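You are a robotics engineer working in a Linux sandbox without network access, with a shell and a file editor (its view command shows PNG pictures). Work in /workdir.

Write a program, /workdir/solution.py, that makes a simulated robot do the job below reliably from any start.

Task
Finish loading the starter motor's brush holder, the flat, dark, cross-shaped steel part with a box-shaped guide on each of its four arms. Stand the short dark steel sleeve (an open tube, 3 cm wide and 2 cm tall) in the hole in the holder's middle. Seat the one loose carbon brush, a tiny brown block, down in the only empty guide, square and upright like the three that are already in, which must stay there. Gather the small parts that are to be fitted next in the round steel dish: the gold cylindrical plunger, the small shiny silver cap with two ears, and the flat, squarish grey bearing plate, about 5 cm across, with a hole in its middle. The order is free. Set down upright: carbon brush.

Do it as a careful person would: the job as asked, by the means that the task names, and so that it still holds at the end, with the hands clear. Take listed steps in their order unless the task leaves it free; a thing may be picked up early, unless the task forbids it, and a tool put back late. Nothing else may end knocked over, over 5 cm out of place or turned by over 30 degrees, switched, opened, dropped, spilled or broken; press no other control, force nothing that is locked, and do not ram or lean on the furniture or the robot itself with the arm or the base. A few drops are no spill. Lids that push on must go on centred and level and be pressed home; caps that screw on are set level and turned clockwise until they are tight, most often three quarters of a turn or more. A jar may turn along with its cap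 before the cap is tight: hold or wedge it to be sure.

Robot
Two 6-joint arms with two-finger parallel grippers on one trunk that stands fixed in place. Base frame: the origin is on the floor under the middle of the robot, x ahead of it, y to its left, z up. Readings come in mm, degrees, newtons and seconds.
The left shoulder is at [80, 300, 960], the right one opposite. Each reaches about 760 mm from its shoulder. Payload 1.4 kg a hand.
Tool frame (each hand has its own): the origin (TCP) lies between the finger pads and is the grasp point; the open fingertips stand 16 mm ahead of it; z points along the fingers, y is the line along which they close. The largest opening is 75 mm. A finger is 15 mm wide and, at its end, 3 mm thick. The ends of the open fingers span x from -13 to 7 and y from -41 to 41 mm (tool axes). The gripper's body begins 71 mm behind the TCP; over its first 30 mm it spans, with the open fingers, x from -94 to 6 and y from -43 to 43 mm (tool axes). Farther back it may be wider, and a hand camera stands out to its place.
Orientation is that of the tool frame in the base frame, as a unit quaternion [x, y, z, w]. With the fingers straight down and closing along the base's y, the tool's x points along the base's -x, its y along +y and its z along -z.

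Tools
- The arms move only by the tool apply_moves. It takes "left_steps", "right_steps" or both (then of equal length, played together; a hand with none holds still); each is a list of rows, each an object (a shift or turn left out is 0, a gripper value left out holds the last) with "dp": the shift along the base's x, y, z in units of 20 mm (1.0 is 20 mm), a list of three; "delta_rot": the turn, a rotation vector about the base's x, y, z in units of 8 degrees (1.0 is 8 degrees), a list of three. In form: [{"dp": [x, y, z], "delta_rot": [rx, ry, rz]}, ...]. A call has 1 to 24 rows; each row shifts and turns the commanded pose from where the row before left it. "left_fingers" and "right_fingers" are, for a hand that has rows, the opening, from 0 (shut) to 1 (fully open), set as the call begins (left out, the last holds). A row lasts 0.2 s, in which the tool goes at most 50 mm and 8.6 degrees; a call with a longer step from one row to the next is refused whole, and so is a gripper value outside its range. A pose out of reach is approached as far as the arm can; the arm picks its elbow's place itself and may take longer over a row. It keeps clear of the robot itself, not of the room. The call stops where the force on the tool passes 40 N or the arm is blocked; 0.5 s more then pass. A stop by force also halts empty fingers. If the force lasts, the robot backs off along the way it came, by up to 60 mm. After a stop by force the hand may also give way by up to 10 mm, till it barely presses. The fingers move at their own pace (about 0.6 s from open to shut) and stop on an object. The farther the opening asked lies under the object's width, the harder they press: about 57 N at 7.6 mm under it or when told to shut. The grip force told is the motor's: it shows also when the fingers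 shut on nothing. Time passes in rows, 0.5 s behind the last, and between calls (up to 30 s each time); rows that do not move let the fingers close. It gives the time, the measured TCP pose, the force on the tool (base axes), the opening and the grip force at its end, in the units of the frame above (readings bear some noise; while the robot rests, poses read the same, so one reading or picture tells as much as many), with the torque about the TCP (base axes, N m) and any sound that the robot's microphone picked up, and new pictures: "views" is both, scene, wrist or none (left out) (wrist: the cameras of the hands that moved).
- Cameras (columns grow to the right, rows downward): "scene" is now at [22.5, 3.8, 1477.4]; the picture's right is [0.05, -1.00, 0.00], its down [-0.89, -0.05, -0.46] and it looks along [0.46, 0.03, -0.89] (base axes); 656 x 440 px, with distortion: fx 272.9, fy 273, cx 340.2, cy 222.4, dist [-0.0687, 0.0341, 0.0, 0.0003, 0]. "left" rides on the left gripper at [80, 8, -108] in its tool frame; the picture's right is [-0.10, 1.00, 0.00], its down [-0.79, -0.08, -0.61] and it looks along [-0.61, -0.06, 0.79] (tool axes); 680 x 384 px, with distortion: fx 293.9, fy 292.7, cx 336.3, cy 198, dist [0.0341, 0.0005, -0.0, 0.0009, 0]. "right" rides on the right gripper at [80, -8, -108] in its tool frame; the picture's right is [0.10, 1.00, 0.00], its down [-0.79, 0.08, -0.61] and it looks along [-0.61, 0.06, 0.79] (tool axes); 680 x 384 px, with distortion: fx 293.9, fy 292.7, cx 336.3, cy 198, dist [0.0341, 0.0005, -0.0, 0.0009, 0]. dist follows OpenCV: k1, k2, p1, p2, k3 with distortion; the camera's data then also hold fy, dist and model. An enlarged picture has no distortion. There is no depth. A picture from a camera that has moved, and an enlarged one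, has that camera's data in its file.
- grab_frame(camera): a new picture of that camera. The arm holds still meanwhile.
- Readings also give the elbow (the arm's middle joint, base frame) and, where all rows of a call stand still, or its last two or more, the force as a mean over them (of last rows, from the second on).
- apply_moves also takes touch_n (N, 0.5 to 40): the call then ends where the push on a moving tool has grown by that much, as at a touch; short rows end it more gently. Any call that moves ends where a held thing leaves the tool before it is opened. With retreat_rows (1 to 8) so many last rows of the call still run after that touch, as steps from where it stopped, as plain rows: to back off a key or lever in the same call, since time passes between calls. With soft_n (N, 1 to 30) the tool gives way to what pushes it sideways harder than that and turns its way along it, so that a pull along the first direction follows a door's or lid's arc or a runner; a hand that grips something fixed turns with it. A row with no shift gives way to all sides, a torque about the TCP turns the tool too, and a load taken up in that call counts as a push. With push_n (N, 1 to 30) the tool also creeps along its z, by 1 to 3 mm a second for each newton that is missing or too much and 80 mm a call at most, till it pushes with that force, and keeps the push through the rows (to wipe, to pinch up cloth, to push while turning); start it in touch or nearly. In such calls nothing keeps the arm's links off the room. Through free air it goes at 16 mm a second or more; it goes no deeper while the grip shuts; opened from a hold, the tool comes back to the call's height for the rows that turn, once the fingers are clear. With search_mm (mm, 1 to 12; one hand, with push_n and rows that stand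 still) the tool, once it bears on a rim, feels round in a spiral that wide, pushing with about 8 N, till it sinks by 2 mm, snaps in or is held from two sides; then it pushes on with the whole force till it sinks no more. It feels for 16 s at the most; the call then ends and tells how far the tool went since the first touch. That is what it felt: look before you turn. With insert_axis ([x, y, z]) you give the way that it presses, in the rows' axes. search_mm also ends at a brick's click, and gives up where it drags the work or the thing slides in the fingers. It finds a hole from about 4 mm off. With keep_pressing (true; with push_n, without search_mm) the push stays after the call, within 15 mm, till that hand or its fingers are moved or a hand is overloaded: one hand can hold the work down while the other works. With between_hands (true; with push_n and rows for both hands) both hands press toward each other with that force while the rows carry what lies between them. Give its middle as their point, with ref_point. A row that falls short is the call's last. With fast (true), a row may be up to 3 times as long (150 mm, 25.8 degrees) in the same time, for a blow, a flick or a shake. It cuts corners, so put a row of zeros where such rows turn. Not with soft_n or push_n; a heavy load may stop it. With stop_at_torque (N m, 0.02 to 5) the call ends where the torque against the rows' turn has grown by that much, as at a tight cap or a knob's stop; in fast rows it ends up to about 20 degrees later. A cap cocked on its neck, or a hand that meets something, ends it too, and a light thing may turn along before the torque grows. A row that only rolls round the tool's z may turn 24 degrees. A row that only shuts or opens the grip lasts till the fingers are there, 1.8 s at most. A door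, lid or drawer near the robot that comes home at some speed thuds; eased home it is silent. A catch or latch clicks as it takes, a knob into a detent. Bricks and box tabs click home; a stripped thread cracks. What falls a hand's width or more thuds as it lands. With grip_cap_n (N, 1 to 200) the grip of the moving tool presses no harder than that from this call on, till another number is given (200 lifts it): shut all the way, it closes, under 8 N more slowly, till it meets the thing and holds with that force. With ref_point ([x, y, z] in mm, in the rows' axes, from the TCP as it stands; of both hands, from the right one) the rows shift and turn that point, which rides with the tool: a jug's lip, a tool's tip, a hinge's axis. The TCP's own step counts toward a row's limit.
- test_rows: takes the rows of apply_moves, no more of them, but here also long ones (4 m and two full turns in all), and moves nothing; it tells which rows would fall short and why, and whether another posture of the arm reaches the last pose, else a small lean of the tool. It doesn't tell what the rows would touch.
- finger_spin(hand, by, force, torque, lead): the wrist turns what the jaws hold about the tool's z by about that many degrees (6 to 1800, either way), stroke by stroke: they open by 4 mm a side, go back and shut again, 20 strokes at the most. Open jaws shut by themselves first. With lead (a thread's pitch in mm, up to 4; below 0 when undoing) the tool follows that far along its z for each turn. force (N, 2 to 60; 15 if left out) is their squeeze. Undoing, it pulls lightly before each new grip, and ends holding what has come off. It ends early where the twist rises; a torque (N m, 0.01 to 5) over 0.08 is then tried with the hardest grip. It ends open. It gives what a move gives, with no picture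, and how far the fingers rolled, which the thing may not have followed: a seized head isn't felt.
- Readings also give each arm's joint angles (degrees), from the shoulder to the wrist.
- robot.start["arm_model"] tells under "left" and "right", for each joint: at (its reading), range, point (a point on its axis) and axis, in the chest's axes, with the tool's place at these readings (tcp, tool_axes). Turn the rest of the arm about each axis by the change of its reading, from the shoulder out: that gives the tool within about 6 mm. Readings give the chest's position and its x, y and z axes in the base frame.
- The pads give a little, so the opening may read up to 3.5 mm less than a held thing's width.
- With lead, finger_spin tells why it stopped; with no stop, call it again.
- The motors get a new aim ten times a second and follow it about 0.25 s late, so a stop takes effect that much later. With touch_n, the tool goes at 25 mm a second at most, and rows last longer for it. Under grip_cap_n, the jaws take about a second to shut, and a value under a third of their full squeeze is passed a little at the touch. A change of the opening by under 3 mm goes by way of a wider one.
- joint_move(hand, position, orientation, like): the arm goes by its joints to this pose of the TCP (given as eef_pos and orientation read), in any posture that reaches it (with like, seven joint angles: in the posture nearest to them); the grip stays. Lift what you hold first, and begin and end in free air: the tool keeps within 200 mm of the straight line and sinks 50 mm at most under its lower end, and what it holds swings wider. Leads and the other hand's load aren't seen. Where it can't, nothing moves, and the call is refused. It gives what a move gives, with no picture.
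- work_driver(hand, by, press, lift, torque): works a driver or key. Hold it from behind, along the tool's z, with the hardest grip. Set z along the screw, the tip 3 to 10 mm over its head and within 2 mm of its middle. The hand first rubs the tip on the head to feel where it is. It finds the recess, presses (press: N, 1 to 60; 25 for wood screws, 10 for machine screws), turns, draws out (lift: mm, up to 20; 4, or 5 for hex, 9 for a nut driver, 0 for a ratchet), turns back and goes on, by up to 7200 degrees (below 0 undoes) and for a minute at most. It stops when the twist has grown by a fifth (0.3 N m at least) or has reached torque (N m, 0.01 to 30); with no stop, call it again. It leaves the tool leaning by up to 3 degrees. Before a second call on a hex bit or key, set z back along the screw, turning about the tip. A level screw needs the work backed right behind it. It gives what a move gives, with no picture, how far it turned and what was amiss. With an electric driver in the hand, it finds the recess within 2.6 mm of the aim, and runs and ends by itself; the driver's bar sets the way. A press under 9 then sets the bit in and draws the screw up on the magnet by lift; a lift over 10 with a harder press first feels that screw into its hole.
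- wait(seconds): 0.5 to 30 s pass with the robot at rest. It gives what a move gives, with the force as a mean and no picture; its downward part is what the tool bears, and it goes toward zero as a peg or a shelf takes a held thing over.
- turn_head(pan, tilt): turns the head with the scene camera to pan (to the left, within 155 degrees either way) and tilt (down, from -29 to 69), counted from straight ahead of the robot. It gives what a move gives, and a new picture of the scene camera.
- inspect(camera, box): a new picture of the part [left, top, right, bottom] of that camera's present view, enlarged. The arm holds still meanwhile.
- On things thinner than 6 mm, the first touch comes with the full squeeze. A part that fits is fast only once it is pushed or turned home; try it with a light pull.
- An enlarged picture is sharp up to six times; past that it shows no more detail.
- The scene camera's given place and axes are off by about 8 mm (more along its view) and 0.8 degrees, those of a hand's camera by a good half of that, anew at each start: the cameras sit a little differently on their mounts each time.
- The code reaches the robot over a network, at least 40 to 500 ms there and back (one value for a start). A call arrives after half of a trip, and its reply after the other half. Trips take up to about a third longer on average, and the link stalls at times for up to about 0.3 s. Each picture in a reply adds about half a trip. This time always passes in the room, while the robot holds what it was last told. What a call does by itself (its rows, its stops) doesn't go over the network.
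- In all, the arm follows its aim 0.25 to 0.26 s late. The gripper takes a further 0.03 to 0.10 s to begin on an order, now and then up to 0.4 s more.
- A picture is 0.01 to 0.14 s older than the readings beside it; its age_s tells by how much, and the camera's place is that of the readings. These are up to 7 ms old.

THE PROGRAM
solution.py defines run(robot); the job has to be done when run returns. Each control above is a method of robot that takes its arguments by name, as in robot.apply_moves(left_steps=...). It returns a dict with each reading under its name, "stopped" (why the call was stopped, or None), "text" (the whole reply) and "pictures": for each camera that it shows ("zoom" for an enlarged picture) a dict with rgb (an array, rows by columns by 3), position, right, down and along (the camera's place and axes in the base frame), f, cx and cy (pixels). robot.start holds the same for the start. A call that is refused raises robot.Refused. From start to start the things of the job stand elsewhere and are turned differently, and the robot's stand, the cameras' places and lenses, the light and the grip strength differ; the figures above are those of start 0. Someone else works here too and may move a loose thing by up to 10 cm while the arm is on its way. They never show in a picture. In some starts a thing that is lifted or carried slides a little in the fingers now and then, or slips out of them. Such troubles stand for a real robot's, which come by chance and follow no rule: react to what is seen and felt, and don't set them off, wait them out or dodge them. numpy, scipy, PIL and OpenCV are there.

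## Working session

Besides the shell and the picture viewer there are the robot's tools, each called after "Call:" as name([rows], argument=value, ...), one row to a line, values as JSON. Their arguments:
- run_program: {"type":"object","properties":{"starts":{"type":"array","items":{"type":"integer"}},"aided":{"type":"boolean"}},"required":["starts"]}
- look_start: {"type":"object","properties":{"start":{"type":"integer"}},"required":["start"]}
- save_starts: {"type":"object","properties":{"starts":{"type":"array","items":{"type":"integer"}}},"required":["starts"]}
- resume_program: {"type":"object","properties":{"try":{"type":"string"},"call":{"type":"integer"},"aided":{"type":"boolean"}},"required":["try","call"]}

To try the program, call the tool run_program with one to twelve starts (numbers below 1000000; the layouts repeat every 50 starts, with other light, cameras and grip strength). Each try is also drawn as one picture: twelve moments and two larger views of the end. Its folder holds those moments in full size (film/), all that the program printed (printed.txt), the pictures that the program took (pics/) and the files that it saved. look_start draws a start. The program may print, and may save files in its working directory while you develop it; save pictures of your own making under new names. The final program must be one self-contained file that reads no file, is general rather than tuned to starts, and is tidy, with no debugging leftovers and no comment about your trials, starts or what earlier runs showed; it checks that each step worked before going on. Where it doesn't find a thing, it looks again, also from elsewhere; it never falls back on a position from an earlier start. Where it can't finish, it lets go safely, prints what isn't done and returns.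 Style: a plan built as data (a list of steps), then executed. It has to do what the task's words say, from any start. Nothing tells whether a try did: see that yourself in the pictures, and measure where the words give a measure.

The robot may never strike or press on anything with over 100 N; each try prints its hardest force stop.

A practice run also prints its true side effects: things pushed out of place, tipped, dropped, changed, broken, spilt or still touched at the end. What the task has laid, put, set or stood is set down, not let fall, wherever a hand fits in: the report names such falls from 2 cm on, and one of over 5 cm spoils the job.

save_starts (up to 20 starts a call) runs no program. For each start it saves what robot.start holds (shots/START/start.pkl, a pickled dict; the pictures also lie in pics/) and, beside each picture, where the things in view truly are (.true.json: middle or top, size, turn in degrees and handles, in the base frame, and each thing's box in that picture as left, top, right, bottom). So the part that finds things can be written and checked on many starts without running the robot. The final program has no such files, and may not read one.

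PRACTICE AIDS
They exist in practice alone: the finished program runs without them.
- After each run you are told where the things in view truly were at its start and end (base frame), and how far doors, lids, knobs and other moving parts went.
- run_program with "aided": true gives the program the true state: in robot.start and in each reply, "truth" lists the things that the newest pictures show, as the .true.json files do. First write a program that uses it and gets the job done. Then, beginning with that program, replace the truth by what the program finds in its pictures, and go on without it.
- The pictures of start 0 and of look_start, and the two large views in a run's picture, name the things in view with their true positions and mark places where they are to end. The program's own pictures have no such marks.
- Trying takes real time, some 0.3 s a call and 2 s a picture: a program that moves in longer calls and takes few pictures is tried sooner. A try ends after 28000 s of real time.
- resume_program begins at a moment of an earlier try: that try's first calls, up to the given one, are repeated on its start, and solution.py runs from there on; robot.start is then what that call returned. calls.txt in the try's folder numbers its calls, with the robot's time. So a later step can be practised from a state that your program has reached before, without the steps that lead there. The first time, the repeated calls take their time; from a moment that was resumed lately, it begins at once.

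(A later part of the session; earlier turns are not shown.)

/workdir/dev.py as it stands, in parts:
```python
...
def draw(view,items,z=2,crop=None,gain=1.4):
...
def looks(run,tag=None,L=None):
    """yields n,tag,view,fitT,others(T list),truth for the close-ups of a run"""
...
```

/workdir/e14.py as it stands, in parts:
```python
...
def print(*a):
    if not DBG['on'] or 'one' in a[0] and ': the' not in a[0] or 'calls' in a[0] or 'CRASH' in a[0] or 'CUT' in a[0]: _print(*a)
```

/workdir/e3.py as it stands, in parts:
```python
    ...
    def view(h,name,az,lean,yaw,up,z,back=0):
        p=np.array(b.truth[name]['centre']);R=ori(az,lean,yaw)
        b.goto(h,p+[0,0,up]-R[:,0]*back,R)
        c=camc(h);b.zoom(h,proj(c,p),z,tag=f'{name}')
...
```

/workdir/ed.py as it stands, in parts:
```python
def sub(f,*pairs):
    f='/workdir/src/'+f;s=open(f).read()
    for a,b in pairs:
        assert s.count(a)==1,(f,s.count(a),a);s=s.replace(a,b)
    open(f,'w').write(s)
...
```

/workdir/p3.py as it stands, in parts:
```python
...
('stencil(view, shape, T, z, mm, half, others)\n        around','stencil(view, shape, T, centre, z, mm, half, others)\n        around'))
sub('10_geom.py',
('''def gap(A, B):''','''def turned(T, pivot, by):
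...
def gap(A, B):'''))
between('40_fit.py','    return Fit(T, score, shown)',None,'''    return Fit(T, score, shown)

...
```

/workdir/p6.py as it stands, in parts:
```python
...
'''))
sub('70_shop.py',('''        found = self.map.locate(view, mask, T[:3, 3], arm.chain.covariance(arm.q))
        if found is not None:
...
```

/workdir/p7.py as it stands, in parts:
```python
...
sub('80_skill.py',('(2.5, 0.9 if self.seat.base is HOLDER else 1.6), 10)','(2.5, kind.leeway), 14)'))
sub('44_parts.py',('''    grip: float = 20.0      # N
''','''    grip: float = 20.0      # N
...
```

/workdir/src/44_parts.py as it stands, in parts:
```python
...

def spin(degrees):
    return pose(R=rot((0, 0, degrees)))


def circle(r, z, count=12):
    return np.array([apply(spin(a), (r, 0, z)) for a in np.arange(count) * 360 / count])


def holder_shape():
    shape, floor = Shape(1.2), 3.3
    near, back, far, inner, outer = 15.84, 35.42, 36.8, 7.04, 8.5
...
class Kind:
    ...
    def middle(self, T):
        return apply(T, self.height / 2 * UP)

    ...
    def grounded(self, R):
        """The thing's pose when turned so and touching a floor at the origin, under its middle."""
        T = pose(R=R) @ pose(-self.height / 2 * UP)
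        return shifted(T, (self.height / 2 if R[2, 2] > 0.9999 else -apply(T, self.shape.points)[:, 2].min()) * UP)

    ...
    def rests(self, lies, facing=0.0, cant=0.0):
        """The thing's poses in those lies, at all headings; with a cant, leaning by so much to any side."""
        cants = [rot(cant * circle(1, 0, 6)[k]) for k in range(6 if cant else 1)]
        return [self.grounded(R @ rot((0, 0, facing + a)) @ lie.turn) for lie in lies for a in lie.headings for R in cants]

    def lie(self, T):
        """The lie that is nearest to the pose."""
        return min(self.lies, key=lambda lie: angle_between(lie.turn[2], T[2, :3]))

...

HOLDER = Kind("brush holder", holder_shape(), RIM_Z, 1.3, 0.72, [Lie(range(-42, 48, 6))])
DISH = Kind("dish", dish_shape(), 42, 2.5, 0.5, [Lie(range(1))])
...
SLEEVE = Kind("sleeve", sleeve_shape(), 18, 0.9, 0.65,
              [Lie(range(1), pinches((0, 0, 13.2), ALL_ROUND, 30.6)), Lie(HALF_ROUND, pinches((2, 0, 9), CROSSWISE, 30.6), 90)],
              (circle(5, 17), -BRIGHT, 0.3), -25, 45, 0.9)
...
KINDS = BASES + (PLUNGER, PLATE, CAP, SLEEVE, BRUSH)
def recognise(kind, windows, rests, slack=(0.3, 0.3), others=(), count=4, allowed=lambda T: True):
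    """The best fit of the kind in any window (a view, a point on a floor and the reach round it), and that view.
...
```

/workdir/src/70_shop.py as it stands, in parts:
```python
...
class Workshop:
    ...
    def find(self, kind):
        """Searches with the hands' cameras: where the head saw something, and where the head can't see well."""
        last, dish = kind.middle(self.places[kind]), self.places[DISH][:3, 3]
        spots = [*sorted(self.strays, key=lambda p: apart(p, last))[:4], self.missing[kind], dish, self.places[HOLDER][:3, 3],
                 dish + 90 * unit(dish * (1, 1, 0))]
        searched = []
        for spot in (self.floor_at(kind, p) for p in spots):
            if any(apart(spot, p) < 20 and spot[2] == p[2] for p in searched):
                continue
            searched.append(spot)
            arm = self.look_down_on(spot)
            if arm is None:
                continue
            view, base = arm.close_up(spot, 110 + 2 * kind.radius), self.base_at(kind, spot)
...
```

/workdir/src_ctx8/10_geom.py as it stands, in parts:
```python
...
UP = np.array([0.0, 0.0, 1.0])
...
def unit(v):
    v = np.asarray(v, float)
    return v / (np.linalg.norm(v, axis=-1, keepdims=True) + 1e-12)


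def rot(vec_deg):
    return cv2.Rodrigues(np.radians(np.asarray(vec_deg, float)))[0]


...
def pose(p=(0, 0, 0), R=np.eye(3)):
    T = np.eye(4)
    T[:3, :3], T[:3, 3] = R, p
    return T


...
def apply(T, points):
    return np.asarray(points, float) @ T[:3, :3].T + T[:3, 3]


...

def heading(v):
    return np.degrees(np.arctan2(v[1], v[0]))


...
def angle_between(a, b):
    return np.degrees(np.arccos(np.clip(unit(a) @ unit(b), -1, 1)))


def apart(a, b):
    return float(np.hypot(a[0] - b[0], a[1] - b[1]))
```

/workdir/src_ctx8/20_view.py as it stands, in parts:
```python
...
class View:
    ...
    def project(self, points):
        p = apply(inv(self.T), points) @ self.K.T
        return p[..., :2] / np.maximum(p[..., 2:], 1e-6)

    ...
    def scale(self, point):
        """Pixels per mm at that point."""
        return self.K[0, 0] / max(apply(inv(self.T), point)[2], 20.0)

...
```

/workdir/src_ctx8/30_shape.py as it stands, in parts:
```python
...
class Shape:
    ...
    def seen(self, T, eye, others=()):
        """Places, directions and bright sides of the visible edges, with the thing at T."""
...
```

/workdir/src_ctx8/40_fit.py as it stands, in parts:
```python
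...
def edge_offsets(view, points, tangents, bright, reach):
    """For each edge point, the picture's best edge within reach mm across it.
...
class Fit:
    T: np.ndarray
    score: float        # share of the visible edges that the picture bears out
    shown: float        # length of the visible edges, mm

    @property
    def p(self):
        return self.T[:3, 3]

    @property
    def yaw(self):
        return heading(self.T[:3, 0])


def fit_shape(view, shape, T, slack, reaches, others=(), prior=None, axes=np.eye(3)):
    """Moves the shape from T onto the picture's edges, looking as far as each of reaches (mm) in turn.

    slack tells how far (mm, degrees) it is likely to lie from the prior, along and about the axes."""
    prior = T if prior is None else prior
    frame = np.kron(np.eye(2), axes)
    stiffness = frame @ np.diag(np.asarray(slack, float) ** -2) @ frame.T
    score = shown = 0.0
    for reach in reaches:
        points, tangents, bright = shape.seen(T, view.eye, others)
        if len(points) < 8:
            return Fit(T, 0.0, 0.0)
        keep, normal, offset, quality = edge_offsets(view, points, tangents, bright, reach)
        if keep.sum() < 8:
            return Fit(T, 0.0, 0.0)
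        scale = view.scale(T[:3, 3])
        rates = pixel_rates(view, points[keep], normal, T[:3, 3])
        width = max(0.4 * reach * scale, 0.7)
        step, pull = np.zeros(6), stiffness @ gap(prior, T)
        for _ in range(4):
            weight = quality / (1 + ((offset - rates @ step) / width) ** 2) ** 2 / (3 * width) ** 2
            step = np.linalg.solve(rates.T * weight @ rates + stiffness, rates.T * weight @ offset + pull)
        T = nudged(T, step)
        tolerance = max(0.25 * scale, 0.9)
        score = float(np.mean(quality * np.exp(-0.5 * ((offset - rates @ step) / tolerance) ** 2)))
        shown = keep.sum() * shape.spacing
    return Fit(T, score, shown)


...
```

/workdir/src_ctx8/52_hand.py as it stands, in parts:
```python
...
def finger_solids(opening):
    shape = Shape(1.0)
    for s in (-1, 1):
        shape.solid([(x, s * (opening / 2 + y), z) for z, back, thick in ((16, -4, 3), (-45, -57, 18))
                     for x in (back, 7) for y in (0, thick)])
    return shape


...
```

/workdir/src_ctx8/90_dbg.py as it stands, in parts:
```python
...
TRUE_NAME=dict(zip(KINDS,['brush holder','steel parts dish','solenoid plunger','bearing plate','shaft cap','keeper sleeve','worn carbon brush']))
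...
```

View /workdir/v/a.jpg

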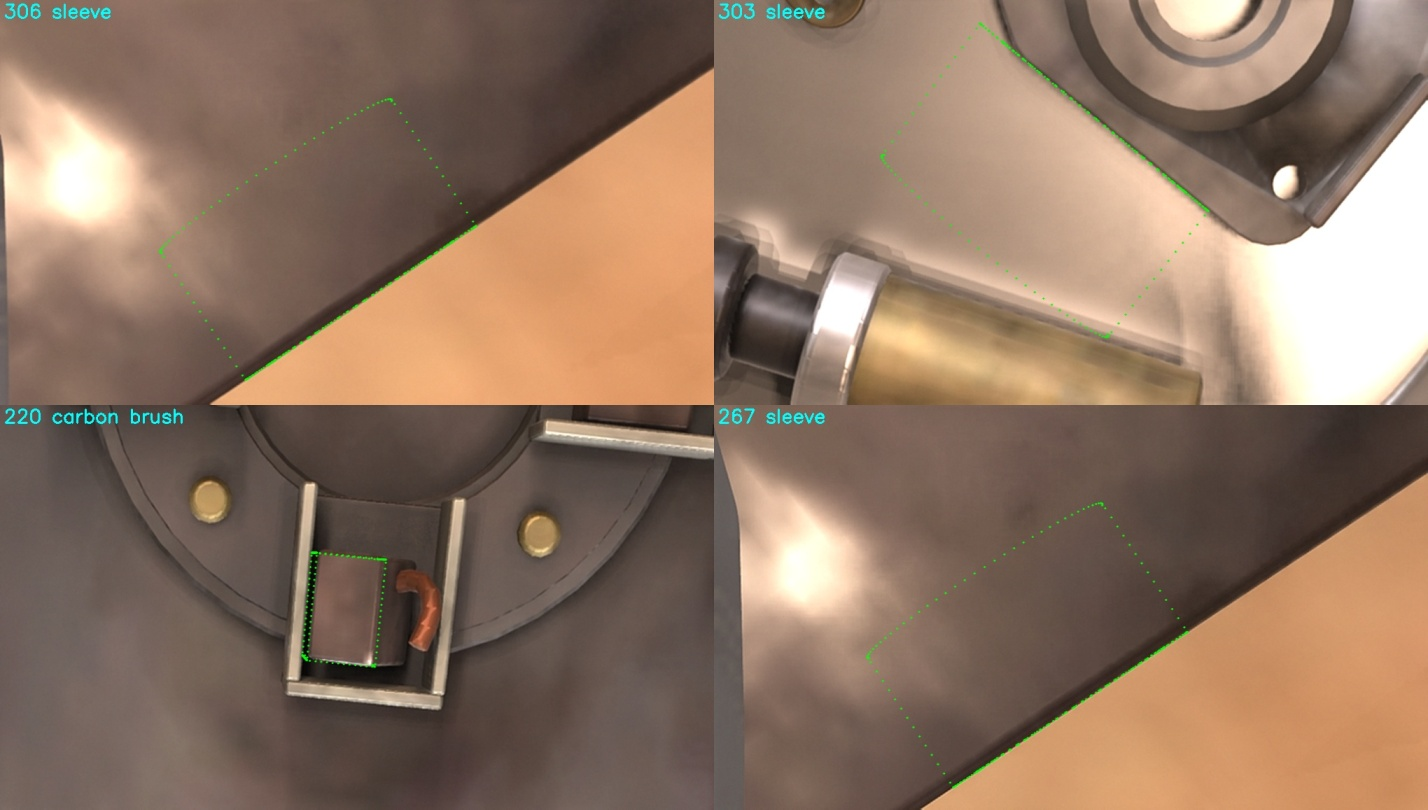

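```bash
cd /workdir && cat > p8.py <<'E'
from ed import *
sub('40_fit.py',('''    score = shown = 0.0
    for reach''','''    for reach'''),
('''        tolerance = max(0.25 * scale, 0.9)
        score = float(np.mean(quality * np.exp(-0.5 * ((offset - rates @ step) / tolerance) ** 2)))
        shown = keep.sum() * shape.spacing
    return Fit(T, score, shown)
''','''    merit = quality * np.exp(-0.5 * ((offset - rates @ step) / max(0.25 * scale, 0.9)) ** 2)
    uv = view.project(points[keep])
    halves = (uv - (uv.min(0) + uv.max(0)) / 2) @ circle(1, 0, 8)[:, :2].T >= 0
    weakest = (merit @ halves / np.maximum(halves.sum(0), 1)).min()
    return Fit(T, float(min(merit.mean(), 3 * weakest)), keep.sum() * shape.spacing)
'''),
('''    score: float        # share of the visible edges that the picture bears out
''','''    score: float        # share of the visible edges that the picture bears out; less if they are all on one side
'''))
sub('44_parts.py',('''def spin(degrees):
    return pose(R=rot((0, 0, degrees)))


def circle(r, z, count=12):
    return np.array([apply(spin(a), (r, 0, z)) for a in np.arange(count) * 360 / count])


''',''),
('''        cants = [rot(cant * circle(1, 0, 6)[k]) for k in range(6 if cant else 1)]
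        return [self.grounded(R @ rot((0, 0, facing + a)) @ lie.turn) for lie in lies for a in lie.headings for R in cants]
''','''        return [self.grounded(rot(by) @ rot((0, 0, facing + a)) @ lie.turn) for lie in lies for a in lie.headings
                for by in circle(cant, 0, 1 if not cant else 6 if len(lie.headings) > 1 else 16)]
'''))
sub('10_geom.py',('''def heading(v):''','''def spin(degrees):
    return pose(R=rot((0, 0, degrees)))


def circle(r, z, count=12):
    a = 2 * np.pi * np.arange(count) / count
    return np.c_[r * np.cos(a), r * np.sin(a), z + 0 * a]


def heading(v):'''))
sub('70_shop.py',('''        spots = [*sorted(self.strays, key=lambda p: apart(p, last))[:4], self.missing[kind], dish, self.places[HOLDER][:3, 3],
                 dish + 90 * unit(dish * (1, 1, 0))]
''','''        strays = sorted(self.strays, key=lambda p: apart(p, last))[:4]
        spots = [*(p for p in strays if apart(p, last) < 150), self.missing[kind], dish, self.places[HOLDER][:3, 3],
                 dish + 90 * unit(dish * (1, 1, 0)), *strays]
'''))
E
python p8.py; cat > t52.py <<'E'
from dev import *
import dev,sys
N={k.name:k for k in KINDS};res={}
for run in sys.argv[1:]:
  for n,tg,v,T,oth,tr in looks(run):
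    k=N.get(tg.replace('held ',''))
    if not k or v.width is None: continue
    t=tr.get(TRUE_NAME[k])
    if not t or apart(t['centre'],k.middle(T))>14: continue
    others=[(finger_solids(v.width),oth[0])] if oth else []
    others+=[(HOLDER.shape,o) for o in oth[1:] if 'brush holder' in tr and apart(o[:3,3],tr['brush holder']['centre'])<14 and k is not HOLDER and abs(o[2,3]-800)<2][:1]
    P,Tn,B=k.shape.seen(T,v.eye,others)
    if len(P)<8: continue
    keep,nn,off,q=edge_offsets(v,P,Tn,B,k.grain*.5)
    if keep.sum()<8: continue
    m=q*np.exp(-.5*(off/max(.25*v.scale(T[:3,3]),.9))**2);uv=v.project(P[keep]);h=(uv-(uv.min(0)+uv.max(0))/2)@circle(1,0,8)[:,:2].T>=0
    if m.mean()>.25:res.setdefault(tg,[]).append((m@h/np.maximum(h.sum(0),1)).min()/m.mean())
for k,r in res.items():print(k,len(r),np.percentile(r,[0,5,50]))
E
python t52.py 024_start52 024_start56 024_start58 024_start59 024_start60 024_start68 025_start71 025_start74 023_start77
cat > t53.py <<'E'
from dev import *
for run,nn,spot in (('025_start75',296,(455,-89.4,800)),('025_start74',349,(523.6,-43.2,800)),('025_start75',302,(503.1,110.3,813)),('025_start70',305,(392,597.5,800))):
  for n,tg,v,T,oth,tr in looks(run,'search 0 sleeve'):
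    if n!=nn: continue
    H=[x for x in looks(run,'brush holder')][-1][3];spot=np.array(spot,float);k=SLEEVE
    windows=[(v,spot+(dx,dy,0),28) for dx,dy in product((-26,26),repeat=2)]
    for cant in (0,24):
        t=time.time();f,_=recognise(k,windows,k.rests(k.lies,0,cant),(2+cant/12,1+cant/3),[(HOLDER.shape,H)],6)
        print(run,n,cant,round(f.score,2),k.middle(f.T),round(angle_between(f.T[:3,2],UP)),tr['keeper sleeve']['centre'],round(time.time()-t,1))
    cv2.imwrite(f'v/s{n}.jpg',draw(v,[(k.shape,f.T)],z=1))
E
python t53.py; python mont.py v/a.jpg 2 1 v/s296.jpg v/s349.jpg
```

```text
bearing plate 34 [ 0.75  0.82  0.90]
held bearing plate 20 [ 0.69  0.71  0.86]
dish 25 [ 0.62  0.67  0.85]
cap 36 [ 0.75  0.81  0.88]
held cap 21 [ 0.74  0.78  0.86]
plunger 29 [ 0.84  0.84  0.92]
held plunger 19 [ 0.77  0.84  0.89]
carbon brush 46 [ 0.60  0.73  0.90]
held carbon brush 46 [ 0.75  0.81  0.96]
brush holder 118 [ 0.52  0.69  0.92]
sleeve 39 [ 0.43  0.68  0.90]
held sleeve 79 [ 0.48  0.63  0.87]
025_start75 296 0 0.32 [458.61 -90.21 808.79] 0 [469.0, -100.0, 815.0] 0.6
025_start75 296 24 0.73 [453.28 -90.46 814.79] 28 [469.0, -100.0, 815.0] 2.1
025_start74 349 0 0.34 [522.94 -44.63 808.92] 0 [518.0, -47.0, 815.0] 0.5
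025_start74 349 24 0.63 [518.89 -40.78 814.88] 29 [518.0, -47.0, 815.0] 1.7
025_start75 302 0 0.37 [ 496.60  127.55  828.50] 88 [469.0, -100.0, 815.0] 0.7
025_start75 302 24 0.35 [ 506.08  148.06  829.67] 75 [469.0, -100.0, 815.0] 2.0
025_start70 305 0 0.1 [ 354.29  561.03  815.35] 90 [520.0, -98.0, 815.0] 0.7
025_start70 305 24 0.08 [ 403.75  651.91  816.03] 84 [520.0, -98.0, 815.0] 1.5
```

View /workdir/v/a.jpg

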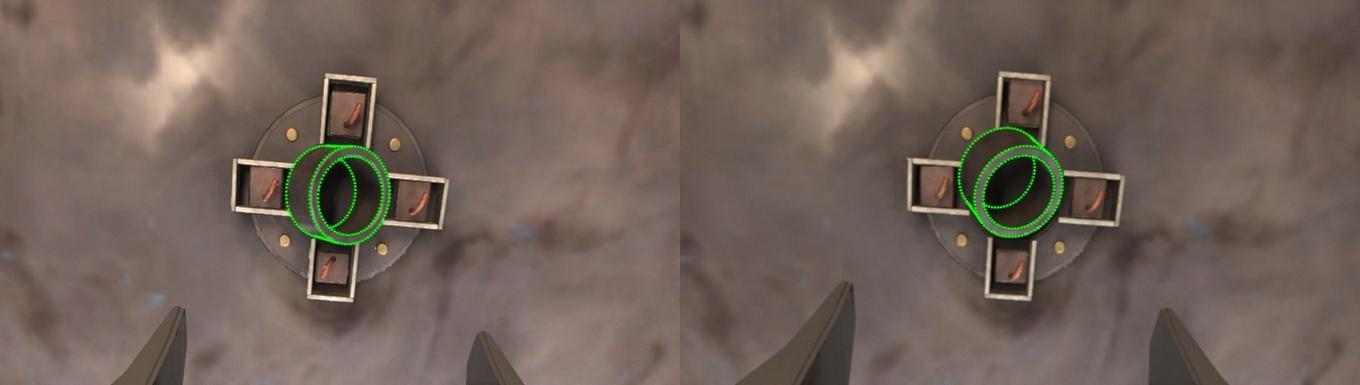

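```bash
cd /workdir && ls && wc -l src/*
```

```text
base.py
build.py
cal.py
calf.py
dev.py
e1.py
e10.py
e11.py
e12.py
e13.py
e14.py
e2.py
e3.py
e4.py
e5.py
e6.py
e7.py
e8.py
e9.py
ed.py
fake.py
fing.pkl
fingT.pkl
kin.py
mkds.py
mkfing.py
mont.py
nts.py
obs.pkl
p1.py
p2.py
p3.py
p4.py
p5.py
p6.py
p7.py
p8.py
pics
plot.py
runs
shots
shp.py
solution.py
src
src_ctx4
src_ctx5
src_ctx7
src_ctx8
start0
t1.py
t10.py
t11.py
t12.py
t13.py
t14.py
t15.py
t16.py
t17.py
t18.py
t19.py
t2.py
t20.py
t21.py
t22.py
t23.py
t24.py
t25.py
t26.py
t27.py
t28.py
t29.py
t3.py
t30.py
t31.py
t32.py
t33.py
t34.py
t35.py
t36.py
t37.py
t38.py
t39.py
t4.py
t40.py
t41.py
t42.py
t43.py
t44.py
t45.py
t46.py
t47.py
t48.py
t49.py
t5.py
t50.py
t51.py
t52.py
t53.py
t6.py
t7.py
t8.py
t9.py
v
   92 src/10_geom.py
   89 src/20_view.py
   92 src/30_shape.py
   93 src/40_fit.py
   72 src/42_search.py
  222 src/44_parts.py
  126 src/45_map.py
   95 src/50_chain.py
   86 src/52_hand.py
  199 src/60_arm.py
  269 src/70_shop.py
  135 src/75_route.py
  214 src/80_skill.py
  106 src/85_plan.py
   63 src/90_dbg.py
 1953 total
```

```bash
cd /workdir && cat build.py && cat src/10_geom.py src/20_view.py src/30_shape.py
```

```text
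import glob,sys
final='final' in sys.argv
out=''
for f in sorted(glob.glob('/workdir/src/*.py')):
    if final and 'dbg' in f: continue
    out+=''.join(l for l in open(f) if not (final and '#dbg' in l)).rstrip('\n')+'\n\n'
out=out.rstrip('\n')+'\n'
if final: out=out.replace('import time\n','')
for a in sys.argv[1:]:
    if a.endswith('.py'): out+='\n'+open(a).read()
compile(out,'solution.py','exec');open('/workdir/solution.py','w').write(out);print(out.count('\n'),'lines')
import time
from contextlib import suppress
from dataclasses import dataclass, replace
from functools import cache
from itertools import combinations, product

import cv2
import numpy as np
from scipy.ndimage import binary_fill_holes
from scipy.spatial import ConvexHull
from scipy.spatial.transform import Rotation

BENCH_Z = 800.0
UP = np.array([0.0, 0.0, 1.0])


# ---------------------------------------------------------------- geometry

def unit(v):
    v = np.asarray(v, float)
    return v / (np.linalg.norm(v, axis=-1, keepdims=True) + 1e-12)


def rot(vec_deg):
    return cv2.Rodrigues(np.radians(np.asarray(vec_deg, float)))[0]


def rotvec(R):
    return Rotation.from_matrix(R).as_rotvec(degrees=True)


def pose(p=(0, 0, 0), R=np.eye(3)):
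    T = np.eye(4)
    T[:3, :3], T[:3, 3] = R, p
    return T


def inv(T):
    return pose(-T[:3, :3].T @ T[:3, 3], T[:3, :3].T)


def apply(T, points):
    return np.asarray(points, float) @ T[:3, :3].T + T[:3, 3]


def shifted(T, by):
    return pose(T[:3, 3] + by, T[:3, :3])


def nudged(T, step):
    """T shifted by step[:3] and turned about its own origin by step[3:], both in outer axes."""
    return pose(T[:3, 3] + step[:3], rot(step[3:]) @ T[:3, :3])


def turned(T, pivot, by):
    """T turned about the pivot, by a rotation vector in outer axes."""
    return pose(pivot, rot(by)) @ pose(-pivot) @ T


def gap(A, B):
    """The step that nudges B onto A."""
    return np.r_[A[:3, 3] - B[:3, 3], rotvec(A[:3, :3] @ B[:3, :3].T)]


def on_bench(x, y, yaw=0.0):
    return pose((x, y, BENCH_Z), rot((0, 0, yaw)))


def spin(degrees):
    return pose(R=rot((0, 0, degrees)))


def circle(r, z, count=12):
    a = 2 * np.pi * np.arange(count) / count
    return np.c_[r * np.cos(a), r * np.sin(a), z + 0 * a]


def heading(v):
    return np.degrees(np.arctan2(v[1], v[0]))


def wrap(angle, period=360.0):
    return (angle + period / 2) % period - period / 2


def angle_between(a, b):
    return np.degrees(np.arccos(np.clip(unit(a) @ unit(b), -1, 1)))


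def apart(a, b):
    return float(np.hypot(a[0] - b[0], a[1] - b[1]))


# ---------------------------------------------------------------- pictures

class View:
    """An undistorted picture with its camera's pose T."""

    def __init__(self, picture):
        self.K = np.array([[picture["f"], 0, picture["cx"]],
                           [0, picture.get("fy", picture["f"]), picture["cy"]], [0, 0, 1.0]])
        self.rgb = np.ascontiguousarray(picture["rgb"])
        if picture.get("dist") is not None:
            self.rgb = cv2.undistort(self.rgb, self.K, np.asarray(picture["dist"], float))
        axes = np.array([picture["right"], picture["down"], picture["along"]]).T
        self.told = pose(picture["position"], Rotation.from_matrix(axes).as_matrix())
        self.T = self.told
        self.size = self.rgb.shape[1::-1]
        self.log = np.log(self.rgb.astype(np.float32) + 15)
        self.bench = np.median(self.log[::6, ::6], (0, 1))
        self._slopes = {}

    @property
    def eye(self):
        return self.T[:3, 3]

    def project(self, points):
        p = apply(inv(self.T), points) @ self.K.T
        return p[..., :2] / np.maximum(p[..., 2:], 1e-6)

    def inside(self, uv, margin=3):
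        return np.all((uv > margin) & (uv < np.array(self.size) - 1 - margin), axis=-1)

    def scale(self, point):
        """Pixels per mm at that point."""
        return self.K[0, 0] / max(apply(inv(self.T), point)[2], 20.0)

    def on_plane(self, uv, z):
        uv = np.asarray(uv, float)
        ray = np.concatenate([uv, np.ones_like(uv[..., :1])], -1) @ np.linalg.inv(self.K).T @ self.T[:3, :3].T
        return self.eye + ray * ((z - self.eye[2]) / np.minimum(ray[..., 2:], -1e-6))

    def plane_map(self, corner, z, mm):
        """Homography from a top view (rows along x, columns along y, mm per pixel) to this picture."""
        grid = np.array([[0, mm, corner[0]], [mm, 0, corner[1]], [0, 0, z], [0, 0, 1.0]])
        return self.K @ (inv(self.T) @ grid)[:3]

    def top_view(self, image, corner, shape, z=BENCH_Z, mm=1.0):
        return cv2.warpPerspective(image, self.plane_map(corner, z, mm), tuple(shape[::-1]),
                                   flags=cv2.INTER_LINEAR | cv2.WARP_INVERSE_MAP)

    def slopes(self, sigma):
        """Column and row derivatives of the log colours."""
        if sigma not in self._slopes:
            soft = cv2.GaussianBlur(self.log, (0, 0), sigma)
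            self._slopes[sigma] = [cv2.Scharr(soft, cv2.CV_32F, *d) / 32 for d in ((1, 0), (0, 1))]
        return self._slopes[sigma]

    def colour(self, points):
        """Mean log colour at those of the points that the picture shows."""
        uv = self.project(np.atleast_2d(points))
        uv = uv[self.inside(uv, 0)]
        return sample(self.log, uv[None])[0].mean(0) if len(uv) else np.full(3, np.nan)


def sample(image, uv):
    uv = uv.astype(np.float32)
    return cv2.remap(image, uv[..., 0], uv[..., 1], cv2.INTER_LINEAR, borderMode=cv2.BORDER_REPLICATE)


def disc(radius):
    return cv2.getStructuringElement(cv2.MORPH_ELLIPSE, (2 * radius + 1,) * 2)


class Camera:
    def __init__(self, robot, name):
        picture = robot.start["pictures"][name]
        self.robot, self.name, self.first = robot, name, View(picture)
        self.dist = np.asarray(picture["dist"], float)

    def frame(self):
        return View(self.robot.grab_frame(camera=self.name)["pictures"][self.name])

    def zoom(self, T, centre, span):
        """An enlarged picture of span mm round the centre, with the camera at T."""
        K, size, local = self.first.K, np.array(self.first.size), apply(inv(T), centre)
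        uv = cv2.projectPoints(local[None], np.zeros(3), np.zeros(3), K, self.dist)[0].ravel()
        half = size / 2 / np.clip(size[1] * local[2] / (K[0, 0] * span), 1.1, 6)
        uv = np.clip(uv, half, size - half)
        box = np.round(np.r_[uv - half, uv + half]).astype(int).tolist()
        return View(self.robot.inspect(camera=self.name, box=box)["pictures"]["zoom"])

# ---------------------------------------------------------------- wire models

class Shape:
    """The edges of a thing, and convex solids that hide the edges behind them."""

    def __init__(self, spacing):
        self.spacing = spacing
        self.points, self.tangents, self.bright = np.zeros((3, 0, 3))
        self.solids, self.limbs = [], []

    def _add(self, points, tangents, bright=(0, 0, 0)):
        self.points = np.vstack([self.points, points])
        self.tangents = np.vstack([self.tangents, unit(np.broadcast_to(tangents, points.shape))])
        self.bright = np.vstack([self.bright, np.broadcast_to(bright, points.shape)])

    def _stations(self, length):
        n = max(1, round(length / self.spacing))
        return ((np.arange(n) + 0.5) / n)[:, None]

    def line(self, a, b, bright=(0, 0, 0)):
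        """bright points to the edge's brighter side, where that is known."""
        a, b = np.asarray(a, float), np.asarray(b, float)
        self._add(a + self._stations(np.linalg.norm(b - a)) * (b - a), b - a, bright)

    def path(self, corners, closed=False):
        for a, b in zip(corners, list(corners[1:]) + list(corners[:1]) * closed):
            self.line(a, b)

    def ring(self, r, centre, bright=0, span=(0, 360), T=np.eye(4)):
        """A circle about the z of T; bright is 1 if it is brighter outside, -1 if inside."""
        a = np.radians(span[0] + (span[1] - span[0]) * self._stations(np.radians(span[1] - span[0]) * r))
        out = np.c_[np.cos(a), np.sin(a), 0 * a] @ T[:3, :3].T
        self._add(apply(T, centre) + r * out, np.cross(T[:3, 2], out), bright * out)

    def solid(self, corners):
        self.solids.append(np.unique(ConvexHull(corners).equations.round(5), axis=0))

    def block(self, lo, hi, T=np.eye(4)):
        self.solid(apply(T, list(product(*zip(lo, hi)))))

    def box(self, lo, hi, T=np.eye(4)):
        self.block(lo, hi, T)
        for a, b in combinations(product(*zip(lo, hi)), 2):
            if np.count_nonzero(np.subtract(a, b)) == 1:
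                self.line(apply(T, a), apply(T, b))

    def drum(self, r0, z0, r1, z1, T=np.eye(4)):
        """A solid of revolution about the z of T; its outline counts as an edge."""
        a = np.radians(np.arange(0, 360, 15))
        self.solid(apply(T, np.vstack([np.c_[r * np.cos(a), r * np.sin(a), z + 0 * a] for r, z in ((r0, z0), (r1, z1))])))
        self.limbs.append((r0, z0, r1, z1, T))

    def wall(self, inner, outer):
        """A round wall between two lines (radius, height), open in its middle."""
        for a in range(0, 360, 20):
            self.solid([rot((0, 0, a + b)) @ (r, 0, z) for r, z in inner + outer for b in (-11, 0, 11)])

    def outline(self, eye):
        """The edges with the outlines of the drums, hidden or not, from an eye in the thing's frame."""
        parts = [(self.points, self.tangents, self.bright)]
        for r0, z0, r1, z1, T in self.limbs:
            e = apply(inv(T), eye)
            reach = (r0 + (r1 - r0) * (e[2] - z0) / (z1 - z0)) / max(np.hypot(*e[:2]), 1e-6)
            for side in (-1, 1) if abs(reach) < 0.9 else ():
                a = np.arctan2(e[1], e[0]) + side * np.arccos(reach)
                lo, hi = apply(T, [(r * np.cos(a), r * np.sin(a), z) for r, z in ((r0, z0), (r1, z1))])
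                points = lo + self._stations(abs(z1 - z0)) * (hi - lo)
                parts.append((points, np.broadcast_to(unit(hi - lo), points.shape), 0 * points))
        return [np.vstack(column) for column in zip(*parts)]

    def hides(self, points, eye, margin=-0.2):
        """Which points have a solid, grown by margin, between them and the eye."""
        hidden = np.zeros(len(points), bool)
        for planes in self.solids:
            start = points @ planes[:, :3].T + planes[:, 3] - margin
            rate = (eye - points) @ planes[:, :3].T
            t = -start / np.where(np.abs(rate) < 1e-9, 1e-9, rate)
            enter = np.where(rate <= -1e-9, t, 0).max(1)
            hidden |= np.maximum(enter, 0) < np.where(rate > -1e-9, t, 1).min(1)
        return hidden

    def seen(self, T, eye, others=()):
        """Places, directions and bright sides of the visible edges, with the thing at T."""
        local = apply(inv(T), eye)
        points, tangents, bright = self.outline(local)
        keep = ~self.hides(points, local)
        points = apply(T, points)
        for shape, at in others:
            keep &= ~shape.hides(apply(inv(at), points), apply(inv(at), eye), 0.4)
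        return points[keep], tangents[keep] @ T[:3, :3].T, bright[keep] @ T[:3, :3].T
```

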